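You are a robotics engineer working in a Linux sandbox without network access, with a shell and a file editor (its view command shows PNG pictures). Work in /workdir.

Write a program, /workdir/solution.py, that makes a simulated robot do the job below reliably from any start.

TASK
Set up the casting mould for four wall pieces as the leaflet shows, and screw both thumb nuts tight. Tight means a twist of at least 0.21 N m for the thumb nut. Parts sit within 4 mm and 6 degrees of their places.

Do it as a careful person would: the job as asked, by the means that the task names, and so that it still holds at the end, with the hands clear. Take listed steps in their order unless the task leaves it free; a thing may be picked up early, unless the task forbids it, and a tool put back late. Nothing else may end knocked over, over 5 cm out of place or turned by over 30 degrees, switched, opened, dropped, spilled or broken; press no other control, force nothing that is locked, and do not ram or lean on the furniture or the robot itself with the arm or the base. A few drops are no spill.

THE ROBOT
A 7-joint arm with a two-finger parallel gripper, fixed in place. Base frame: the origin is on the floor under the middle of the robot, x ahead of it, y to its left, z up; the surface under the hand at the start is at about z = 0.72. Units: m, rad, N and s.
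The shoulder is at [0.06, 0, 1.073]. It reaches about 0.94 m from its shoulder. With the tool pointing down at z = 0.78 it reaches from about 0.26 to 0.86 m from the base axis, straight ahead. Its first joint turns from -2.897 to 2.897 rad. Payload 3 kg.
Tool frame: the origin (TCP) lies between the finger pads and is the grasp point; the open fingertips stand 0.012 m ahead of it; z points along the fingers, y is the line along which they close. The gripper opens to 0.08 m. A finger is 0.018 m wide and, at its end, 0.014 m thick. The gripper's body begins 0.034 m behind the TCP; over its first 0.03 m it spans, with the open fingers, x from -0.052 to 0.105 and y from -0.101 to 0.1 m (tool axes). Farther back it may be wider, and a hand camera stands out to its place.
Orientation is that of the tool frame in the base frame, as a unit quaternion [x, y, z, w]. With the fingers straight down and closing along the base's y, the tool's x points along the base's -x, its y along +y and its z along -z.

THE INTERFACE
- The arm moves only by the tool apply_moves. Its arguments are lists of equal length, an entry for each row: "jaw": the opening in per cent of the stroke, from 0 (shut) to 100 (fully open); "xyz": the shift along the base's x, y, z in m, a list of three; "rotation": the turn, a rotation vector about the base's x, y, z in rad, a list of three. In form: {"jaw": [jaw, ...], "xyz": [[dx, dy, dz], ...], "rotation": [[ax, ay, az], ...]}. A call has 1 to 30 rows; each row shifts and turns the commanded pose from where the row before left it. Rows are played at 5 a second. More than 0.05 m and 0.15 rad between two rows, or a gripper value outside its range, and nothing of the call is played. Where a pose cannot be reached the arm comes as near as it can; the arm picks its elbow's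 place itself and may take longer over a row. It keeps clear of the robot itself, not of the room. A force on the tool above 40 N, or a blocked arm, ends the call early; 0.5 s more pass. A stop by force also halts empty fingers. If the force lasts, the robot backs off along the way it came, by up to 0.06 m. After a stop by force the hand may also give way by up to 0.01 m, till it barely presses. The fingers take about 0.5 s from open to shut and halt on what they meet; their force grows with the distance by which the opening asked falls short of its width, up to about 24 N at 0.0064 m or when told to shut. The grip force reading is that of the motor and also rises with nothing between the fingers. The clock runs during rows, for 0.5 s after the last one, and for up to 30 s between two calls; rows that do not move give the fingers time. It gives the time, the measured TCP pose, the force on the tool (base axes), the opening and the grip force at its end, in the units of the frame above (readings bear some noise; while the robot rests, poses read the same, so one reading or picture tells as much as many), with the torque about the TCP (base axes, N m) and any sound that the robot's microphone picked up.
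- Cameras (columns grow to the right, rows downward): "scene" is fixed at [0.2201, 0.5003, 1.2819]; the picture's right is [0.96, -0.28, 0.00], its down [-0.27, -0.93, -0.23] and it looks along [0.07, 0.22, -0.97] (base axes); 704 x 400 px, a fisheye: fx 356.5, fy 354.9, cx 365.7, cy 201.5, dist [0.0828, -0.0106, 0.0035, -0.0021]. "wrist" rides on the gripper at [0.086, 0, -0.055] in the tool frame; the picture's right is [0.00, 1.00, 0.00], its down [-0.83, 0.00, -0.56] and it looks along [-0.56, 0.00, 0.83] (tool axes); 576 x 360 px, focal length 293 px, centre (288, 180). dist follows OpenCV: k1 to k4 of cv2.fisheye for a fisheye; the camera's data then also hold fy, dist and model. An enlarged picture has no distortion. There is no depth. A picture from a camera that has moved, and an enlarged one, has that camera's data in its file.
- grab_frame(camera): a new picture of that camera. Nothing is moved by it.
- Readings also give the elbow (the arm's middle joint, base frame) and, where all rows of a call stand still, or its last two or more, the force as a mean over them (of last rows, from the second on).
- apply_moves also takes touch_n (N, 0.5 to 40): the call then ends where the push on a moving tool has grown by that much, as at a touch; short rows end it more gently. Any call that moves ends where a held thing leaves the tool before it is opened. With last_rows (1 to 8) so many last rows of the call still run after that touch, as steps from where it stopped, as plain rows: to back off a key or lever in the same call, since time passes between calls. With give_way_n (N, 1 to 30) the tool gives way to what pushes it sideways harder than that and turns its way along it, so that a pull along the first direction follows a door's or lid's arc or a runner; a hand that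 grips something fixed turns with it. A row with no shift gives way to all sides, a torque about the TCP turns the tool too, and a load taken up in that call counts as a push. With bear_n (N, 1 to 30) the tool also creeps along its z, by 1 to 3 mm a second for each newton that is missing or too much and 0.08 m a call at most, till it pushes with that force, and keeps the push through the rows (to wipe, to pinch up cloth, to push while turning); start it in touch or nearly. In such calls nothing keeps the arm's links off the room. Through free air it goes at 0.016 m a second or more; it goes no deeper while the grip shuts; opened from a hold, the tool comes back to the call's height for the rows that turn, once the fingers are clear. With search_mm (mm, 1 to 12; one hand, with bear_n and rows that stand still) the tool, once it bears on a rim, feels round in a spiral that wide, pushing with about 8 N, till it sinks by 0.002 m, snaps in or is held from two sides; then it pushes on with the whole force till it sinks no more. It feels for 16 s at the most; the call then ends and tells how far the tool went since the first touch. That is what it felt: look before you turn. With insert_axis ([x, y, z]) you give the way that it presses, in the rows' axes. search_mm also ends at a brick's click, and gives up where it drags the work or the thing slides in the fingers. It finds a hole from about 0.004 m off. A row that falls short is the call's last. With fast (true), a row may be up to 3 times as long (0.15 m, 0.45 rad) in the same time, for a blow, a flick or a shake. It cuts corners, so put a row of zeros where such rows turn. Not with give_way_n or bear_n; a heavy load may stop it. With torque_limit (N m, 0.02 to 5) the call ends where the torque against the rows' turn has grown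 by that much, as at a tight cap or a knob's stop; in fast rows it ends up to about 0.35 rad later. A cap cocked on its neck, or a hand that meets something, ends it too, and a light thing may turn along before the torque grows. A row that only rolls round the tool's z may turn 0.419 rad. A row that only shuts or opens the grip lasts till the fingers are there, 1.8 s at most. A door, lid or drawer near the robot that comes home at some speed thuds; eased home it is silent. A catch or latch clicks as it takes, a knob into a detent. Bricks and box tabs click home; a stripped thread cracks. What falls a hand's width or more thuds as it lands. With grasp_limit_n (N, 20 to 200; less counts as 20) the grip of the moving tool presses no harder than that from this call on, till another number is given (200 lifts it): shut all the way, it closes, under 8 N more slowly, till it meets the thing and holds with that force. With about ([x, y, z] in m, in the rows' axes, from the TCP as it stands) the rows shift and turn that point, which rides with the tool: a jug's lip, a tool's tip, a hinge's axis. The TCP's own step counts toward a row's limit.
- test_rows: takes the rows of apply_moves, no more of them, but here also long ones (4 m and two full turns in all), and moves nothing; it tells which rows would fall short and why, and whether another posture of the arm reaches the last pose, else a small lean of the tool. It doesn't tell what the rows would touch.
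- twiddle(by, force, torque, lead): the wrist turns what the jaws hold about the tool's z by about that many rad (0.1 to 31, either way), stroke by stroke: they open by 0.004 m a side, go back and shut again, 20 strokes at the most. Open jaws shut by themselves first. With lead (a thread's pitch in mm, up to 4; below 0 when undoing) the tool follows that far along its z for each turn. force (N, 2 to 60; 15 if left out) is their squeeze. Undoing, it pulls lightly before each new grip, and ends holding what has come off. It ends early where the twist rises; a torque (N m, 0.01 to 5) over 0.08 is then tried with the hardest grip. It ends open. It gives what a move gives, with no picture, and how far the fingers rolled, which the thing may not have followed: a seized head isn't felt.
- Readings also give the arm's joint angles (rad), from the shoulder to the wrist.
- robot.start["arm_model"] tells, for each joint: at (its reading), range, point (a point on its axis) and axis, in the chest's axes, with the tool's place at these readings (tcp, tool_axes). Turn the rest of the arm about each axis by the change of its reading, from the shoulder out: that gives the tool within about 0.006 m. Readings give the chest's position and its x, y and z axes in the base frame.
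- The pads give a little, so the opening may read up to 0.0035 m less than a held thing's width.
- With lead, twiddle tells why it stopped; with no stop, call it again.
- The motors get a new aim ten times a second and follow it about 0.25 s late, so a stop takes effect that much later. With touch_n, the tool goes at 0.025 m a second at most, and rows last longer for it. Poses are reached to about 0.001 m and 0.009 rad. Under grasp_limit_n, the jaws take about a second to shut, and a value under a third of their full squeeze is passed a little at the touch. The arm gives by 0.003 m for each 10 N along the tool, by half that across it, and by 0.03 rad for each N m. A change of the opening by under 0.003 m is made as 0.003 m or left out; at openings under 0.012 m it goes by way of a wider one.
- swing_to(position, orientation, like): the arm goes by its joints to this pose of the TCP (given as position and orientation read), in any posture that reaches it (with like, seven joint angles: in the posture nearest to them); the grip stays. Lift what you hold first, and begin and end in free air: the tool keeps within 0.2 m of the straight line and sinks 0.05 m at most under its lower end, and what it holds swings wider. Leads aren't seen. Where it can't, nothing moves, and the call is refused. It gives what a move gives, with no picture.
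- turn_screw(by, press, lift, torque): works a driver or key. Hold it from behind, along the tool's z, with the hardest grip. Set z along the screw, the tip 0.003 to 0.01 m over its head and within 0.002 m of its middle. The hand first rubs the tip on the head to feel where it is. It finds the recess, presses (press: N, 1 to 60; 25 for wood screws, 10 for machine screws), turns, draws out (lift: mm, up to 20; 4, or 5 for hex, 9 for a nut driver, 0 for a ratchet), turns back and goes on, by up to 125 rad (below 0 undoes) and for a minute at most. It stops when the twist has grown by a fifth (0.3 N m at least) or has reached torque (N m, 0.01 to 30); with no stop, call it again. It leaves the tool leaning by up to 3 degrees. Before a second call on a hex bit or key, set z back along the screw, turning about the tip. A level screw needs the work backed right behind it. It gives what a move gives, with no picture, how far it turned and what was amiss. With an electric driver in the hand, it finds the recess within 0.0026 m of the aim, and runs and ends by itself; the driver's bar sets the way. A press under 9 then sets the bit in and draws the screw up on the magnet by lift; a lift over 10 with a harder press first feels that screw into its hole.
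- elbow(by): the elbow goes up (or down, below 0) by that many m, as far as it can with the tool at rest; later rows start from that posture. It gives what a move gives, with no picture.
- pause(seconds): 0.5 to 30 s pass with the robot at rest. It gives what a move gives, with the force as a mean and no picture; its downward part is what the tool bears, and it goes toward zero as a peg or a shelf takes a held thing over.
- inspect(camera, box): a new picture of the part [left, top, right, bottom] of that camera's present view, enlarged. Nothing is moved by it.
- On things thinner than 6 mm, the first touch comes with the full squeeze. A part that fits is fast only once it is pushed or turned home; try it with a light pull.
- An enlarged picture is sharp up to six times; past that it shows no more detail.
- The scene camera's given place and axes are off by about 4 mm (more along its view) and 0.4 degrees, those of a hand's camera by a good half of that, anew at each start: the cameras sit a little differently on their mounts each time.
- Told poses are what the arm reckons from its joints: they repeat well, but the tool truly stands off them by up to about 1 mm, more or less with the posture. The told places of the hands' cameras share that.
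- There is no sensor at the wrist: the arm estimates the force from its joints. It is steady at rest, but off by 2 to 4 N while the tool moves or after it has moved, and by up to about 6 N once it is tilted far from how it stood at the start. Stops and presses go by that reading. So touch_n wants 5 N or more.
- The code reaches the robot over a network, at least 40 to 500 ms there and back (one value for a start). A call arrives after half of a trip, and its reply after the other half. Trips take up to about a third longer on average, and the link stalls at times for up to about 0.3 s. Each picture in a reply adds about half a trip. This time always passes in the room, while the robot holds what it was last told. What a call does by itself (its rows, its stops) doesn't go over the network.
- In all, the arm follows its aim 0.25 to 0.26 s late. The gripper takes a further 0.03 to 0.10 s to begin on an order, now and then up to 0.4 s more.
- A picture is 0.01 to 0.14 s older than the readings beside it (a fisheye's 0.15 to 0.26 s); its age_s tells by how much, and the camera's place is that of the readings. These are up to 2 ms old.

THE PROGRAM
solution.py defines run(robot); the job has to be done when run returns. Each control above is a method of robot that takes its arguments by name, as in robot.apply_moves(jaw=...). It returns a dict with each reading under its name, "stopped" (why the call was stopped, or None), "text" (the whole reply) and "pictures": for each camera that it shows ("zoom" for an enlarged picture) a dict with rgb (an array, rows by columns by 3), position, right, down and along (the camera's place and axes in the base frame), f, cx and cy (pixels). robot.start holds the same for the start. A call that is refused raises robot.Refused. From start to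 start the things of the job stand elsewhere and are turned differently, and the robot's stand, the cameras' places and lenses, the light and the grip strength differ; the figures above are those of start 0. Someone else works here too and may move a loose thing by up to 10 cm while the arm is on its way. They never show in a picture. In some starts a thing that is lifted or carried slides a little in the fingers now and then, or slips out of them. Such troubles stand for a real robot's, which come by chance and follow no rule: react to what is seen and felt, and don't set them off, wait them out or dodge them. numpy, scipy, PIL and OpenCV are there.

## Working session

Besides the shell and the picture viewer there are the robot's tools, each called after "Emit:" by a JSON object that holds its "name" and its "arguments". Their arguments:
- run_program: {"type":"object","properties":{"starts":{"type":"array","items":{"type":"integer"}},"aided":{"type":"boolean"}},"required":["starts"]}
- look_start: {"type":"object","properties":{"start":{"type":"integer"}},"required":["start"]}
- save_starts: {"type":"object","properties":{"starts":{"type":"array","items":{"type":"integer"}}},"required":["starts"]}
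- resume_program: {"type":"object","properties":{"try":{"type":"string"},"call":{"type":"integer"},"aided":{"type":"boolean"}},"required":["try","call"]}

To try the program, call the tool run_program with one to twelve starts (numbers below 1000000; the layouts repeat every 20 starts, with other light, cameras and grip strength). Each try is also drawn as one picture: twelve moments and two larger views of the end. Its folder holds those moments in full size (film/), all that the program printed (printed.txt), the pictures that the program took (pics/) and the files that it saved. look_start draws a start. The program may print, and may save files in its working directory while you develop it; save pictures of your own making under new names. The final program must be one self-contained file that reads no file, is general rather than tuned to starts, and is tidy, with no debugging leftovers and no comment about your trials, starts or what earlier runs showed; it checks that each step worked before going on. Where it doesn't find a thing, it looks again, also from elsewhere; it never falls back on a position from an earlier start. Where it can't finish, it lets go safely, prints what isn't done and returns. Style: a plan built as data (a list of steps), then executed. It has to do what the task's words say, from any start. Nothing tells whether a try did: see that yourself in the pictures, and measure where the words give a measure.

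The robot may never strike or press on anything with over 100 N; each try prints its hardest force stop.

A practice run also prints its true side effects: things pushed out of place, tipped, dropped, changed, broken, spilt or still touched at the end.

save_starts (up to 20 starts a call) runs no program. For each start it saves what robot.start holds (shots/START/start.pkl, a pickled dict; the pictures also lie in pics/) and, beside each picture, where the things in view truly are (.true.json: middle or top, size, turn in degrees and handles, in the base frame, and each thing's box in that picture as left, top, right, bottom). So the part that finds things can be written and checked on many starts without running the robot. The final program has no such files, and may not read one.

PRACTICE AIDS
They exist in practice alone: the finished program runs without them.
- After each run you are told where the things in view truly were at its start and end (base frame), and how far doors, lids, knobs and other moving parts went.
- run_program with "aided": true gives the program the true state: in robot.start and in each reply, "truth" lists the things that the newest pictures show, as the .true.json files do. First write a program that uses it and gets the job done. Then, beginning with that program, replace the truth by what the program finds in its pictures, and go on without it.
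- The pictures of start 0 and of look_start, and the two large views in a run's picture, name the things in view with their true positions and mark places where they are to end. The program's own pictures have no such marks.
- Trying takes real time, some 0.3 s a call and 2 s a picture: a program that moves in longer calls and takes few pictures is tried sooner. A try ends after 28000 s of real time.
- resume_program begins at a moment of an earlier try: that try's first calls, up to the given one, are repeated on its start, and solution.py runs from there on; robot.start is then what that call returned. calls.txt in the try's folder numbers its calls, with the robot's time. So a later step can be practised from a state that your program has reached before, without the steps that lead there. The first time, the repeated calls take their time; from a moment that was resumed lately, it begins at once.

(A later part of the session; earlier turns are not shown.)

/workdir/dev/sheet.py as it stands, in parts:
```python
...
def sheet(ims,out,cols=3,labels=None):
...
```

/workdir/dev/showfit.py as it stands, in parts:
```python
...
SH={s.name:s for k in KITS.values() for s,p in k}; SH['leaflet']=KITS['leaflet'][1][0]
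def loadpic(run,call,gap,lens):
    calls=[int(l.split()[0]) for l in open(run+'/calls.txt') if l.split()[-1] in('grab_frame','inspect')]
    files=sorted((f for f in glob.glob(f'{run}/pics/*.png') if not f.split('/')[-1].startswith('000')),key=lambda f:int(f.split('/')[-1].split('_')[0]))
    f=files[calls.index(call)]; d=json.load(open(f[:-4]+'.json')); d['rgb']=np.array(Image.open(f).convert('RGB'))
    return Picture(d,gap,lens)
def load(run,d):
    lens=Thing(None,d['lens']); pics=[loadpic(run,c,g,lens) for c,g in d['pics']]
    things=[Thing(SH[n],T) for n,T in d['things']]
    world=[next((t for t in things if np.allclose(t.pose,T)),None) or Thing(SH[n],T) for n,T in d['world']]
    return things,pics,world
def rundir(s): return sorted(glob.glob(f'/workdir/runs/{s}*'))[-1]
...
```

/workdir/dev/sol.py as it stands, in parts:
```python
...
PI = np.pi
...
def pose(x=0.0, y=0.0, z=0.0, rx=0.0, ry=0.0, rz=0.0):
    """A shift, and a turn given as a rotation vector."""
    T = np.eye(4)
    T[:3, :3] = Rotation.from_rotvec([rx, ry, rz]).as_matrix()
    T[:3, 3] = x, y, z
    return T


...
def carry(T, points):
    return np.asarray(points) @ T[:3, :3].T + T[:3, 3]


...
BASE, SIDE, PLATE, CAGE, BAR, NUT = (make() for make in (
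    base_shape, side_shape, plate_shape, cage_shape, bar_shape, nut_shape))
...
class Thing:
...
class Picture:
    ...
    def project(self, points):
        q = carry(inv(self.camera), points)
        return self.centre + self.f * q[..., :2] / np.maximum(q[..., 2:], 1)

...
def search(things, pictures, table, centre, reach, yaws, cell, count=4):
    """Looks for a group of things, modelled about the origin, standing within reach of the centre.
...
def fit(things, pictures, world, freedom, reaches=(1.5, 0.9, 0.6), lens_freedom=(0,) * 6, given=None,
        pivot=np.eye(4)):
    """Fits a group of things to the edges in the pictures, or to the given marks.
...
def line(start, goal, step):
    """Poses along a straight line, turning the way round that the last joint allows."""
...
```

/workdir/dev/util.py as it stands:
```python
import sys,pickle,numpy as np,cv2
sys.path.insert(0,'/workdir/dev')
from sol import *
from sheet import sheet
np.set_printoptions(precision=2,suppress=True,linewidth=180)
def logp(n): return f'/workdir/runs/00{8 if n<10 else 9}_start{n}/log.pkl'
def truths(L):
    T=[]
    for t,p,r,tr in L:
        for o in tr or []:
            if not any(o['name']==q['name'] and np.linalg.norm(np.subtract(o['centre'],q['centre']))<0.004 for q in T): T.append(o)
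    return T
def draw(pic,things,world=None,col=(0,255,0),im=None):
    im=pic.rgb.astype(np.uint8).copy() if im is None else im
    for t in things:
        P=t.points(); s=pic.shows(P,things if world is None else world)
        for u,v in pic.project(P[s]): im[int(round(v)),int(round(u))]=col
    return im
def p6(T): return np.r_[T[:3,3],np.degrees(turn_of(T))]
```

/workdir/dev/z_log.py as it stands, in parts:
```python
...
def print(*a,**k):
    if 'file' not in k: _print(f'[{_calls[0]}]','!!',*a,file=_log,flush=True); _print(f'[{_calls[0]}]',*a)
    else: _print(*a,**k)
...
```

Emit:
{"name": "run_program", "arguments": {"starts": [0,2,5,9]}}

```text
start 0: the program ran to its end; ended at 379 s after 209 calls; force stops 0; side effects: none; picture: runs/019_start0/film.png
truly, at the start (base frame, m): mould side middle [0.256, 0.699, 0.756], turned -37.0 degrees; mould side middle [0.285, 0.738, 0.756], turned 143.0 degrees; mould plate middle [0.063, 0.638, 0.75], turned -40.0 degrees; mould plate middle [0.096, 0.609, 0.75], turned -40.0 degrees; mould plate middle [0.13, 0.581, 0.75], turned -40.0 degrees; mould plate middle [0.164, 0.553, 0.75], turned -40.0 degrees; mould plate middle [0.197, 0.524, 0.75], turned -40.0 degrees; wire cage middle [0.598, 0.309, 0.758], turned -42.0 degrees; wire cage middle [0.633, 0.277, 0.758], turned -42.0 degrees; wire cage middle [0.669, 0.245, 0.758], turned -42.0 degrees; wire cage middle [0.705, 0.212, 0.758], turned -42.0 degrees; clamp bar middle [0.374, 0.259, 0.726], turned -53.0 degrees; thumb nut middle [0.503, 0.281, 0.728], turned 119.0 degrees; thumb nut middle [0.333, 0.398, 0.728], turned 161.0 degrees; plate holder middle [0.13, 0.581, 0.727], turned -40.0 degrees; wash tile middle [-0.071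, 0.707, 0.724], turned -42.0 degrees
truly, at the end (base frame, m): mould side middle [0.256, 0.699, 0.756], turned -37.0 degrees; mould side middle [0.285, 0.738, 0.756], turned 144.0 degrees; mould plate middle [0.063, 0.638, 0.75], turned -40.0 degrees; mould plate middle [0.096, 0.609, 0.75], turned -40.0 degrees; mould plate middle [0.13, 0.581, 0.75], turned -40.0 degrees; mould plate middle [0.239, 0.498, 0.725], turned -18.0 degrees; mould plate middle [0.194, 0.416, 0.725], turned 50.0 degrees; wire cage middle [0.597, 0.31, 0.758], turned -42.0 degrees; wire cage middle [0.318, 0.462, 0.739], turned -131.0 degrees; wire cage middle [0.661, 0.251, 0.764], turned -42.0 degrees; wire cage middle [0.704, 0.213, 0.758], turned -42.0 degrees; clamp bar middle [0.372, 0.257, 0.726], turned -54.0 degrees; thumb nut middle [0.503, 0.281, 0.728], turned 119.0 degrees; thumb nut middle [0.332, 0.398, 0.728], turned 153.0 degrees; plate holder middle [0.13, 0.581, 0.727], turned -40.0 degrees; side holder middle [0.271, 0.718, 0.727], turned -36.0 degrees
[56] stopped in row 12: the force on the tool changed by as much as was asked; the commanded pose now lies on the row's line, as far along as the tool got 268.5 411.3 780.7 / -0.1 -0.3 -44.9
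[73] cage 59 [69, 71, 73]
[89] cage 144 [85, 87, 89]
[107] plate 190 [103, 105, 107]
[124] plate 190 [120, 122, 124]
[140] side 89 [136, 138, 140]
[156] cage 112 [152, 154, 156]
[175] bar 50 [171, 173, 175]
[193] nut 89 [189, 191, 193]
[209] plate 127 [205, 207, 209]

start 2: the program ran to its end; ended at 365 s after 203 calls; force stops 0; side effects: none; picture: runs/019_start2/film.png
truly, at the start (base frame, m): mould side middle [0.26, 0.703, 0.756], turned -40.0 degrees; mould side middle [0.291, 0.74, 0.756], turned 140.0 degrees; mould plate middle [0.045, 0.589, 0.75], turned -10.0 degrees; mould plate middle [0.088, 0.581, 0.75], turned -10.0 degrees; mould plate middle [0.131, 0.574, 0.75], turned -10.0 degrees; mould plate middle [0.174, 0.566, 0.75], turned -10.0 degrees; mould plate middle [0.218, 0.558, 0.75], turned -10.0 degrees; wire cage middle [0.517, 0.317, 0.758], turned -30.0 degrees; wire cage middle [0.559, 0.293, 0.758], turned -30.0 degrees; wire cage middle [0.6, 0.269, 0.758], turned -30.0 degrees; wire cage middle [0.642, 0.244, 0.758], turned -30.0 degrees; clamp bar middle [0.271, 0.371, 0.726], turned 137.0 degrees; thumb nut middle [0.412, 0.159, 0.728], turned -71.0 degrees; thumb nut middle [0.678, 0.311, 0.728], turned -137.0 degrees; orange wall segment middle [0.659, -0.019, 0.766], turned -49.0 degrees; cage holder middle [0.579, 0.281, 0.746], turned -30.0 degrees
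truly, at the end (base frame, m): mould side middle [0.26, 0.704, 0.756], turned -40.0 degrees; mould side middle [0.291, 0.74, 0.756], turned 140.0 degrees; mould plate middle [0.045, 0.589, 0.75], turned -10.0 degrees; mould plate middle [0.162, 0.557, 0.76], turned -10.0 degrees; mould plate middle [0.131, 0.573, 0.75], turned -10.0 degrees; mould plate middle [0.177, 0.565, 0.75], turned -10.0 degrees; mould plate middle [0.218, 0.558, 0.75], turned -10.0 degrees; wire cage middle [0.334, 0.22, 0.726], turned 49.0 degrees; wire cage middle [0.454, 0.331, 0.74], turned 111.0 degrees; wire cage middle [0.596, 0.273, 0.762], turned -30.0 degrees; wire cage middle [0.641, 0.244, 0.758], turned -30.0 degrees; clamp bar middle [0.325, 0.427, 0.726], turned 136.0 degrees; thumb nut middle [0.448, 0.127, 0.728], turned -179.0 degrees; thumb nut middle [0.678, 0.311, 0.728], turned -137.0 degrees; plate holder middle [0.131, 0.574, 0.727], turned -10.0 degrees; side holder middle [0.275, 0.721, 0.727], turned -40.0 degrees
[58] stopped in row 14: the force on the tool changed by as much as was asked; the commanded pose now lies on the row's line, as far along as the tool got 409.9 297.8 780.6 / 0.1 -0.1 -44.7
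[75] cage 59 [71, 73, 75]
[95] cage 190 [91, 93, 95]
[113] plate 190 [109, 111, 113]
[129] plate 137 [125, 127, 129]
[146] side 131 [142, 144, 146]
[162] cage 164 [158, 160, 162]
[179] bar 190 [175, 177, 179]
[196] nut 132 [192, 194, 196]
[202] plate the plate is not where it was

start 5: the program ran to its end; ended at 379 s after 213 calls; force stops 0; side effects: none; picture: runs/019_start5/film.png
truly, at the start (base frame, m): mould side middle [0.191, 0.764, 0.756], turned -19.0 degrees; mould side middle [0.207, 0.809, 0.756], turned 161.0 degrees; mould plate middle [0.048, 0.706, 0.75], turned -44.0 degrees; mould plate middle [0.079, 0.676, 0.75], turned -44.0 degrees; mould plate middle [0.111, 0.645, 0.75], turned -44.0 degrees; mould plate middle [0.143, 0.614, 0.75], turned -44.0 degrees; mould plate middle [0.174, 0.584, 0.75], turned -44.0 degrees; wire cage middle [0.618, 0.466, 0.758], turned -74.0 degrees; wire cage middle [0.631, 0.42, 0.758], turned -74.0 degrees; wire cage middle [0.645, 0.374, 0.758], turned -74.0 degrees; wire cage middle [0.658, 0.328, 0.758], turned -74.0 degrees; clamp bar middle [0.526, 0.273, 0.726], turned 134.0 degrees; thumb nut middle [0.362, 0.274, 0.728], turned 153.0 degrees; thumb nut middle [0.257, 0.459, 0.728], turned -95.0 degrees; plate holder middle [0.111, 0.645, 0.727], turned -44.0 degrees
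truly, at the end (base frame, m): mould side middle [0.194, 0.774, 0.741], turned -20.0 degrees; mould side middle [0.207, 0.81, 0.756], turned 161.0 degrees; mould plate middle [0.048, 0.706, 0.75], turned -44.0 degrees; mould plate middle [0.079, 0.676, 0.75], turned -44.0 degrees; mould plate middle [0.375, 0.547, 0.765], turned -44.0 degrees; mould plate middle [0.23, 0.599, 0.734], turned -30.0 degrees; mould plate middle [0.271, 0.511, 0.725], turned 15.0 degrees; wire cage middle [0.578, 0.493, 0.749], turned -69.0 degrees; wire cage middle [0.324, 0.492, 0.726], turned 47.0 degrees; wire cage middle [0.646, 0.374, 0.758], turned -74.0 degrees; wire cage middle [0.658, 0.328, 0.758], turned -74.0 degrees; clamp bar middle [0.527, 0.271, 0.726], turned 135.0 degrees; thumb nut middle [0.345, 0.461, 0.728], turned -46.0 degrees; thumb nut middle [0.256, 0.458, 0.728], turned -95.0 degrees; plate holder middle [0.111, 0.645, 0.727], turned -44.0 degrees; side holder middle [0.199, 0.788, 0.727], turned -19.0 degrees
[58] stopped in row 13: the force on the tool changed by as much as was asked; the commanded pose now lies on the row's line, as far along as the tool got 327.0 454.0 780.6 / 0.1 0.2 -45.1
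[75] cage 59 [71, 73, 75]
[91] cage 193 [87, 89, 91]
[109] plate 190 [105, 107, 109]
[127] plate 190 [123, 125, 127]
[143] side 153 [139, 141, 143]
[160] cage 190 [156, 158, 160]
[179] bar 91 [175, 177, 179]
[196] nut 190 [192, 194, 196]
[213] plate 190 [209, 211, 213]

start 9: the program ran to its end; ended at 392 s after 214 calls; force stops 0; side effects: none; picture: runs/019_start9/film.png
truly, at the start (base frame, m): mould side middle [0.339, 0.608, 0.756], turned -50.0 degrees; mould side middle [0.376, 0.639, 0.756], turned 130.0 degrees; mould plate middle [0.15, 0.665, 0.75], turned -43.0 degrees; mould plate middle [0.182, 0.636, 0.75], turned -43.0 degrees; mould plate middle [0.214, 0.606, 0.75], turned -43.0 degrees; mould plate middle [0.246, 0.576, 0.75], turned -43.0 degrees; mould plate middle [0.279, 0.546, 0.75], turned -43.0 degrees; wire cage middle [0.706, 0.358, 0.758], turned -73.0 degrees; wire cage middle [0.72, 0.312, 0.758], turned -73.0 degrees; wire cage middle [0.734, 0.266, 0.758], turned -73.0 degrees; wire cage middle [0.747, 0.22, 0.758], turned -73.0 degrees; clamp bar middle [0.327, 0.305, 0.726], turned 131.0 degrees; thumb nut middle [0.712, 0.001, 0.728], turned 3.0 degrees; thumb nut middle [0.675, 0.145, 0.728], turned -50.0 degrees; plate holder middle [0.214, 0.606, 0.727], turned -43.0 degrees; wash tile middle [0.0, 0.636, 0.724], turned -42.0 degrees
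truly, at the end (base frame, m): mould side middle [0.376, 0.575, 0.744], turned -45.0 degrees; mould side middle [0.379, 0.641, 0.756], turned 130.0 degrees; mould plate middle [0.15, 0.665, 0.75], turned -43.0 degrees; mould plate middle [0.182, 0.636, 0.75], turned -43.0 degrees; mould plate middle [0.214, 0.605, 0.75], turned -43.0 degrees; mould plate middle [0.486, 0.476, 0.745], turned 45.0 degrees; mould plate middle [0.411, 0.417, 0.745], turned 123.0 degrees; wire cage middle [0.413, 0.327, 0.726], turned 45.0 degrees; clamp bar middle [0.363, 0.313, 0.726], turned 136.0 degrees; side holder middle [0.358, 0.623, 0.727], turned -50.0 degrees; leaflet middle [0.594, 0.668, 0.853], turned -42.0 degrees; cage holder middle [0.727, 0.289, 0.746], turned -73.0 degrees; plate holder middle [0.214, 0.606, 0.727], turned -43.0 degrees
[56] stopped in row 14: the force on the tool changed by as much as was asked; the commanded pose now lies on the row's line, as far along as the tool got 397.5 310.6 780.6 / 0.1 -0.0 -45.0
[73] cage 59 [69, 71, 73]
[89] cage 137 [85, 87, 89]
[108] plate 123 [104, 106, 108]
[126] plate 190 [122, 124, 126]
[146] side 190 [142, 144, 146]
[163] cage 160 [159, 161, 163]
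[181] bar 189 [177, 179, 181]
[197] nut 82 [193, 195, 197]
[214] plate 190 [210, 212, 214]
```

```bash
cd /workdir && cat > dev/dropsheet.py <<'E'
from showfit import *
def drops(name):
    run=rundir(name); D=pickle.load(open(run+'/drops.pkl','rb'))
    for d in D:
        lens=Thing(None,d['lens']); d['pics']=[loadpic(run,c,80,lens) for c in d['calls']]
        d['things']=[Thing(SH[n],T) for n,T in d['world']]
    return D
if __name__=='__main__':
    ims=[];lab=[]
    for name in sys.argv[1:]:
        for i,d in enumerate(drops(name)):
            p=d['pics'][1]; u,v=p.project(d['at']); u=int(np.clip(u,150,426)); v=int(np.clip(v,120,240))
            ims.append(p.rgb[v-120:v+120,u-150:u+150].astype(np.uint8)); lab.append(f"{name[-2:]} {i} {d['name']} {d['height']:.0f}")
    sheet(ims,'/tmp/s.png',6,lab)
E
python dev/dropsheet.py 019_start0 019_start2 019_start5 019_start9; python - <<'E'
import sys; sys.path.insert(0,'/workdir/dev')
from showfit import *
ims=[]
for r,cs in (('019_start0',(61,64)),('019_start2',(63,66))):
    run=rundir(r); calls=[l.split() for l in open(run+'/calls.txt')]
    z=[int(c[0]) for c in calls if c[-1]=='inspect' and 57<int(c[0])<70]
    ims+=[loadpic(run,c,80,None).rgb.astype(np.uint8) for c in z]; print(z)
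sheet(ims,'/tmp/s2.png',2,['']*len(ims))
E
```

```text
[61, 65]
[63, 67]
```

View /tmp/s.png

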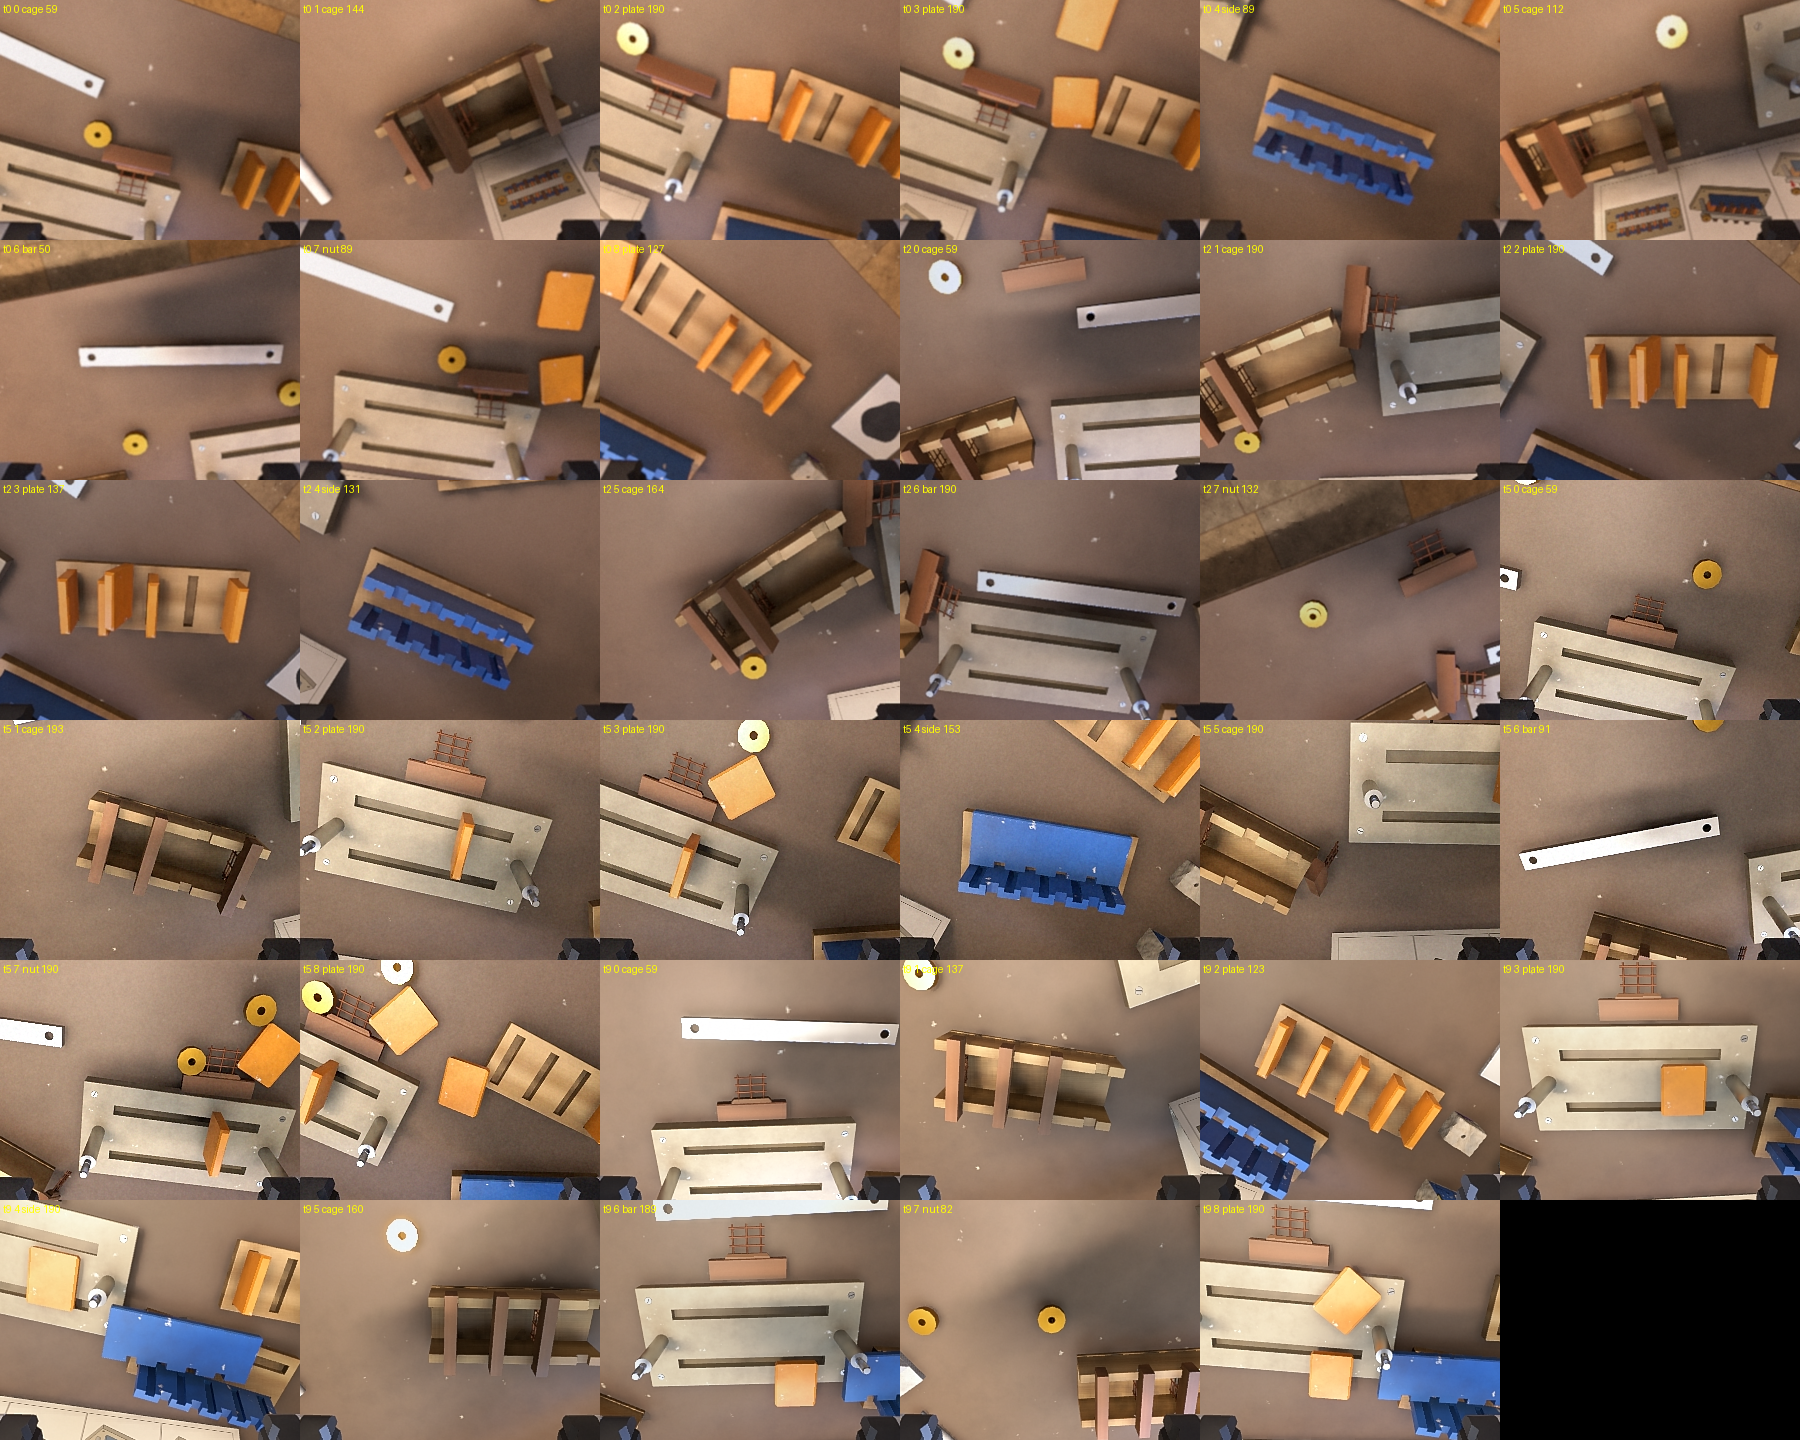

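View /tmp/s2.png

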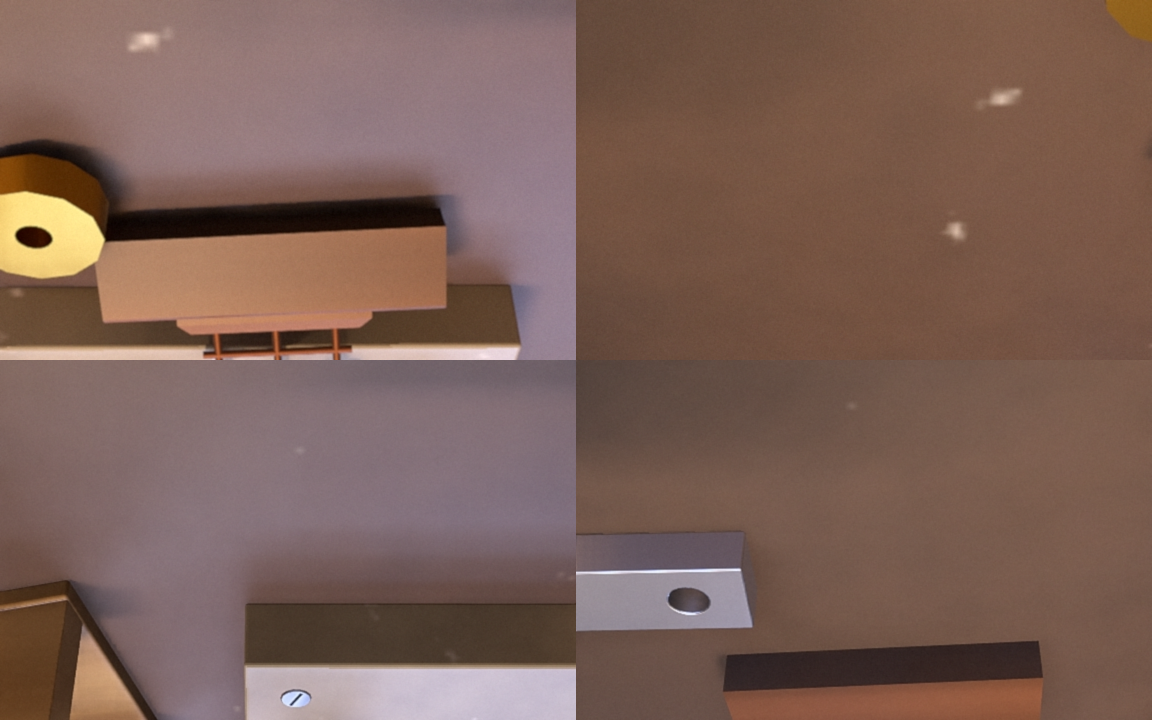

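```bash
cd /workdir && cat > /tmp/t.py <<'E'
import sys; sys.path.insert(0,'/workdir/dev')
from dropsheet import *
def ortho(pic,T,x0,x1,y0,y1,s=6):
    # plane z=0 of T
    X,Y=np.meshgrid(np.arange(x0,x1,1/s),np.arange(y0,y1,1/s)); P=carry(T,np.dstack([X,Y,0*X]))
    im=cv2.remap(pic.rgb,pic.project(P).astype(np.float32),None,cv2.INTER_CUBIC).clip(0,255).astype(np.uint8)
    for x in range(int(np.ceil(x0/10))*10,x1,10): cv2.line(im,(int((x-x0)*s),0),(int((x-x0)*s),8),(0,255,0)); cv2.putText(im,str(x),(int((x-x0)*s)-8,20),0,0.35,(0,255,0))
    for y in range(int(np.ceil(y0/10))*10,y1,10): cv2.line(im,(0,int((y-y0)*s)),(8,int((y-y0)*s)),(0,255,0)); cv2.putText(im,str(y),(10,int((y-y0)*s)+4),0,0.35,(0,255,0))
    return im
ims=[]
for name,i,c,yaw in (('019_start5',0,(324,492),47),('019_start9',0,(413,327),45)):
    d=drops(name)[i]; best=None
    g=[Thing(CAGE,pose(z=6)@pose(rx=PI/2)@pose(z=11))]
    for s,at in search(g,d['pics'],d['table'],np.array(c),40,np.arange(0,2*PI,0.035),1.5,3):
        t=[Thing(CAGE,at@g[0].pose)]; b=fit(t,d['pics'],t,(3,3,3,.05,.05,.05),(3,2,1))
        if not best or b>best[0]: best=b,t[0].pose
    T=best[1]; print(best[0],p6(T))
    for p in d['pics'][:2]: ims.append(ortho(p,T@pose(rx=PI/2),-50,50,-70,50,4))
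d=drops('019_start2')[7]
for p in d['pics']: ims.append(ortho(p,pose(448,127,736),-25,25,-30,30,8))
d=drops('019_start2')[5]; h=[t for t in d['things'] if t.shape.name=='cage holder'][0]
ims.append(ortho(d['pics'][1],h.pose@pose(z=52),0,100,-60,60,4))
sheet(ims,'/tmp/s.png',4,['']*len(ims))
E
python /tmp/t.py
```

```text
0.9575757575757575 [365.15 492.79 726.6   41.41 101.43 101.08]
0.8323170731707317 [434.79 347.95 726.44  41.61 101.6  101.04]
```

View /tmp/s.png

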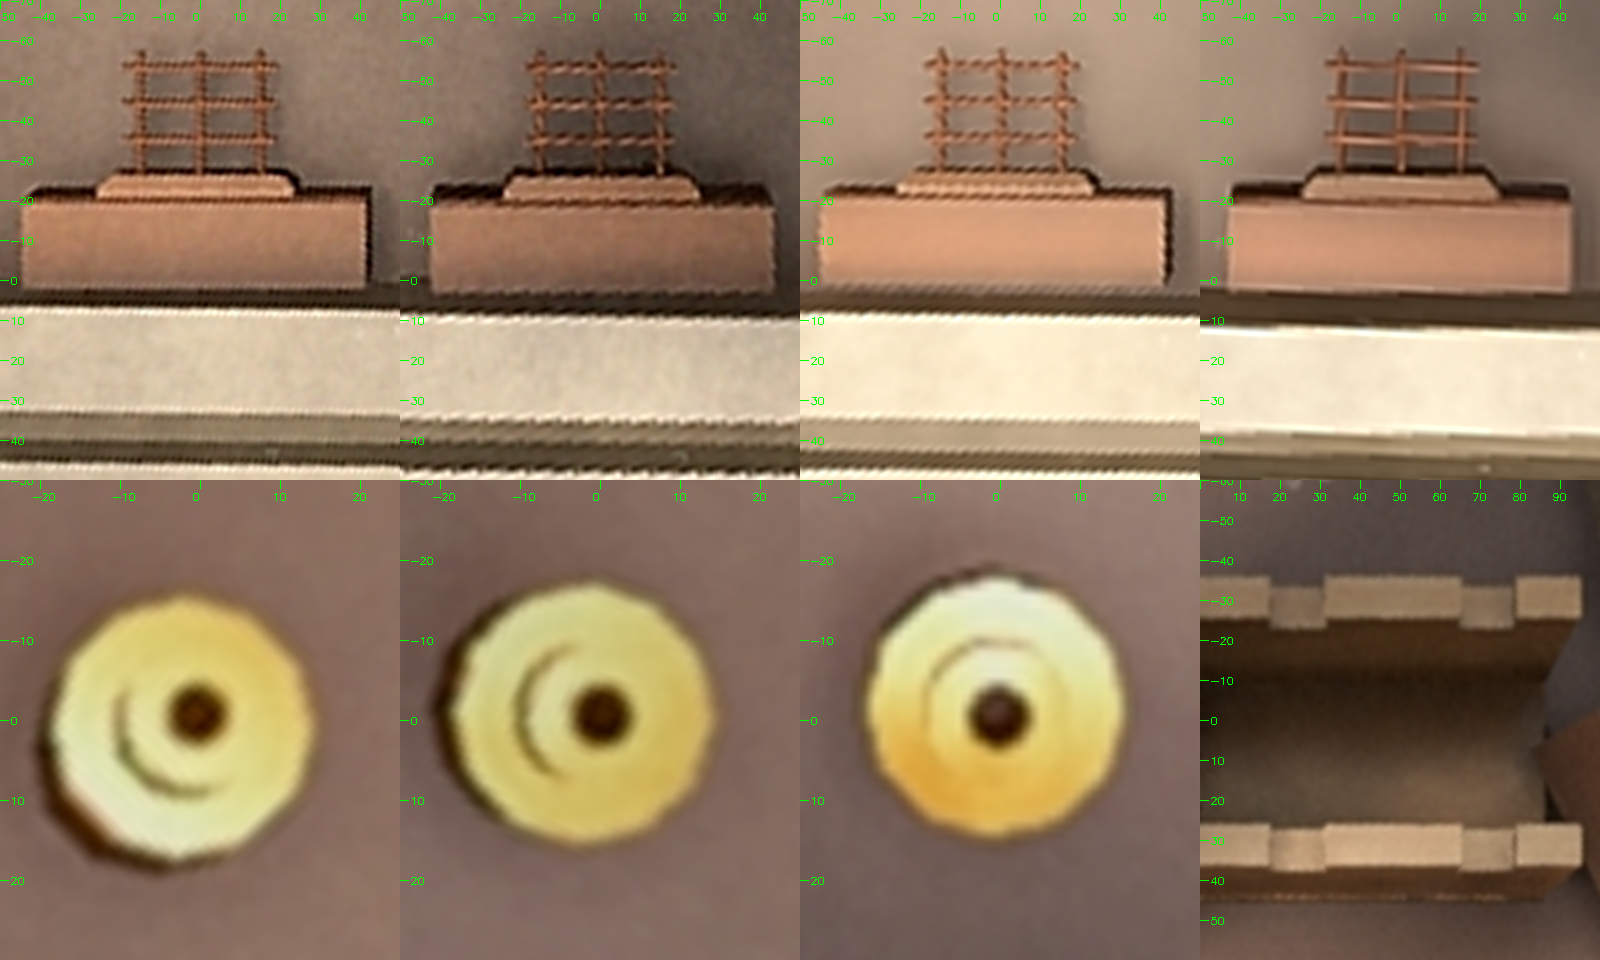

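```bash
cd /workdir && cp -r src src_017 && cat > /tmp/t.py <<'E'
import sys; sys.path.insert(0,'/workdir/dev')
from dropsheet import *
exec(open('/tmp/ortho.py').read())
ims=[]
d=drops('019_start5')[8]; h=[t for t in d['things'] if t.shape.name=='plate holder'][0]
ims.append(ortho(d['pics'][1],h.pose@pose(z=14.5),20,120,-50,50,5)); ims.append(ortho(d['pics'][1],h.pose@pose(z=14.5),-120,-20,-50,50,5))
run=rundir('017_start19'); D=pickle.load(open(run+'/fits.pkl','rb')); w=[Thing(SH[n],T) for n,T in D[-1]['world']]
h=[t for t in w if t.shape.name=='side holder'][0]
for c in (194,198):
    p=loadpic(run,c,80,Thing(None,D[-1]['lens'])); ims.append(ortho(p,h.pose@pose(z=15),10,110,-50,50,5)); ims.append(ortho(p,h.pose@pose(z=15),-110,-10,-50,50,5))
sheet(ims,'/tmp/s.png',3,['']*len(ims))
E
cat > /tmp/ortho.py <<'E'
def ortho(pic,T,x0,x1,y0,y1,s=6):
    X,Y=np.meshgrid(np.arange(x0,x1,1/s),np.arange(y0,y1,1/s)); P=carry(T,np.dstack([X,Y,0*X]))
    im=cv2.remap(pic.rgb,pic.project(P).astype(np.float32),None,cv2.INTER_CUBIC).clip(0,255).astype(np.uint8)
    for x in range(int(np.ceil(x0/10))*10,x1,10): cv2.line(im,(int((x-x0)*s),0),(int((x-x0)*s),8),(0,255,0)); cv2.putText(im,str(x),(int((x-x0)*s)-8,20),0,0.35,(0,255,0))
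    for y in range(int(np.ceil(y0/10))*10,y1,10): cv2.line(im,(0,int((y-y0)*s)),(8,int((y-y0)*s)),(0,255,0)); cv2.putText(im,str(y),(10,int((y-y0)*s)+4),0,0.35,(0,255,0))
    return im
E
python /tmp/t.py; cat dev/t_lay.py
```

```text
from util import *
import time
out={}
for n in range(20):
    L=pickle.load(open(logp(n),'rb')); lens=Thing(None,np.eye(4)); T=truths(L)
    pics=[Picture(p,0,lens) for t,p,r,tr in L if t=='survey']
    zs=[Picture(p,0,lens) for t,p,r,tr in L if t=='z']
    F=search(kit('base'),pics,720,np.array([380,0.]),(520,860),np.arange(0,PI,0.035),2.5)
    B=kit('base',F[0][1]); s=fit(B,zs,B,(10,10,.01,1e-5,1e-5,.1),(5,3,2,1.2,1),(2,2,3,.005,.005,.005))
    P=B[0].pose
    if P[:2,1]@P[:2,3]<0: P=P@pose(rz=PI)
    print(n,f'{F[0][0]:.2f} {F[1][0]:.2f} sup {s:.2f}',p6(P),p6(lens.pose),sorted(set(o['name'] for o in T)))
    out[n]=(P,lens.pose,T)
pickle.dump(out,open('lay.pkl','wb'))
```

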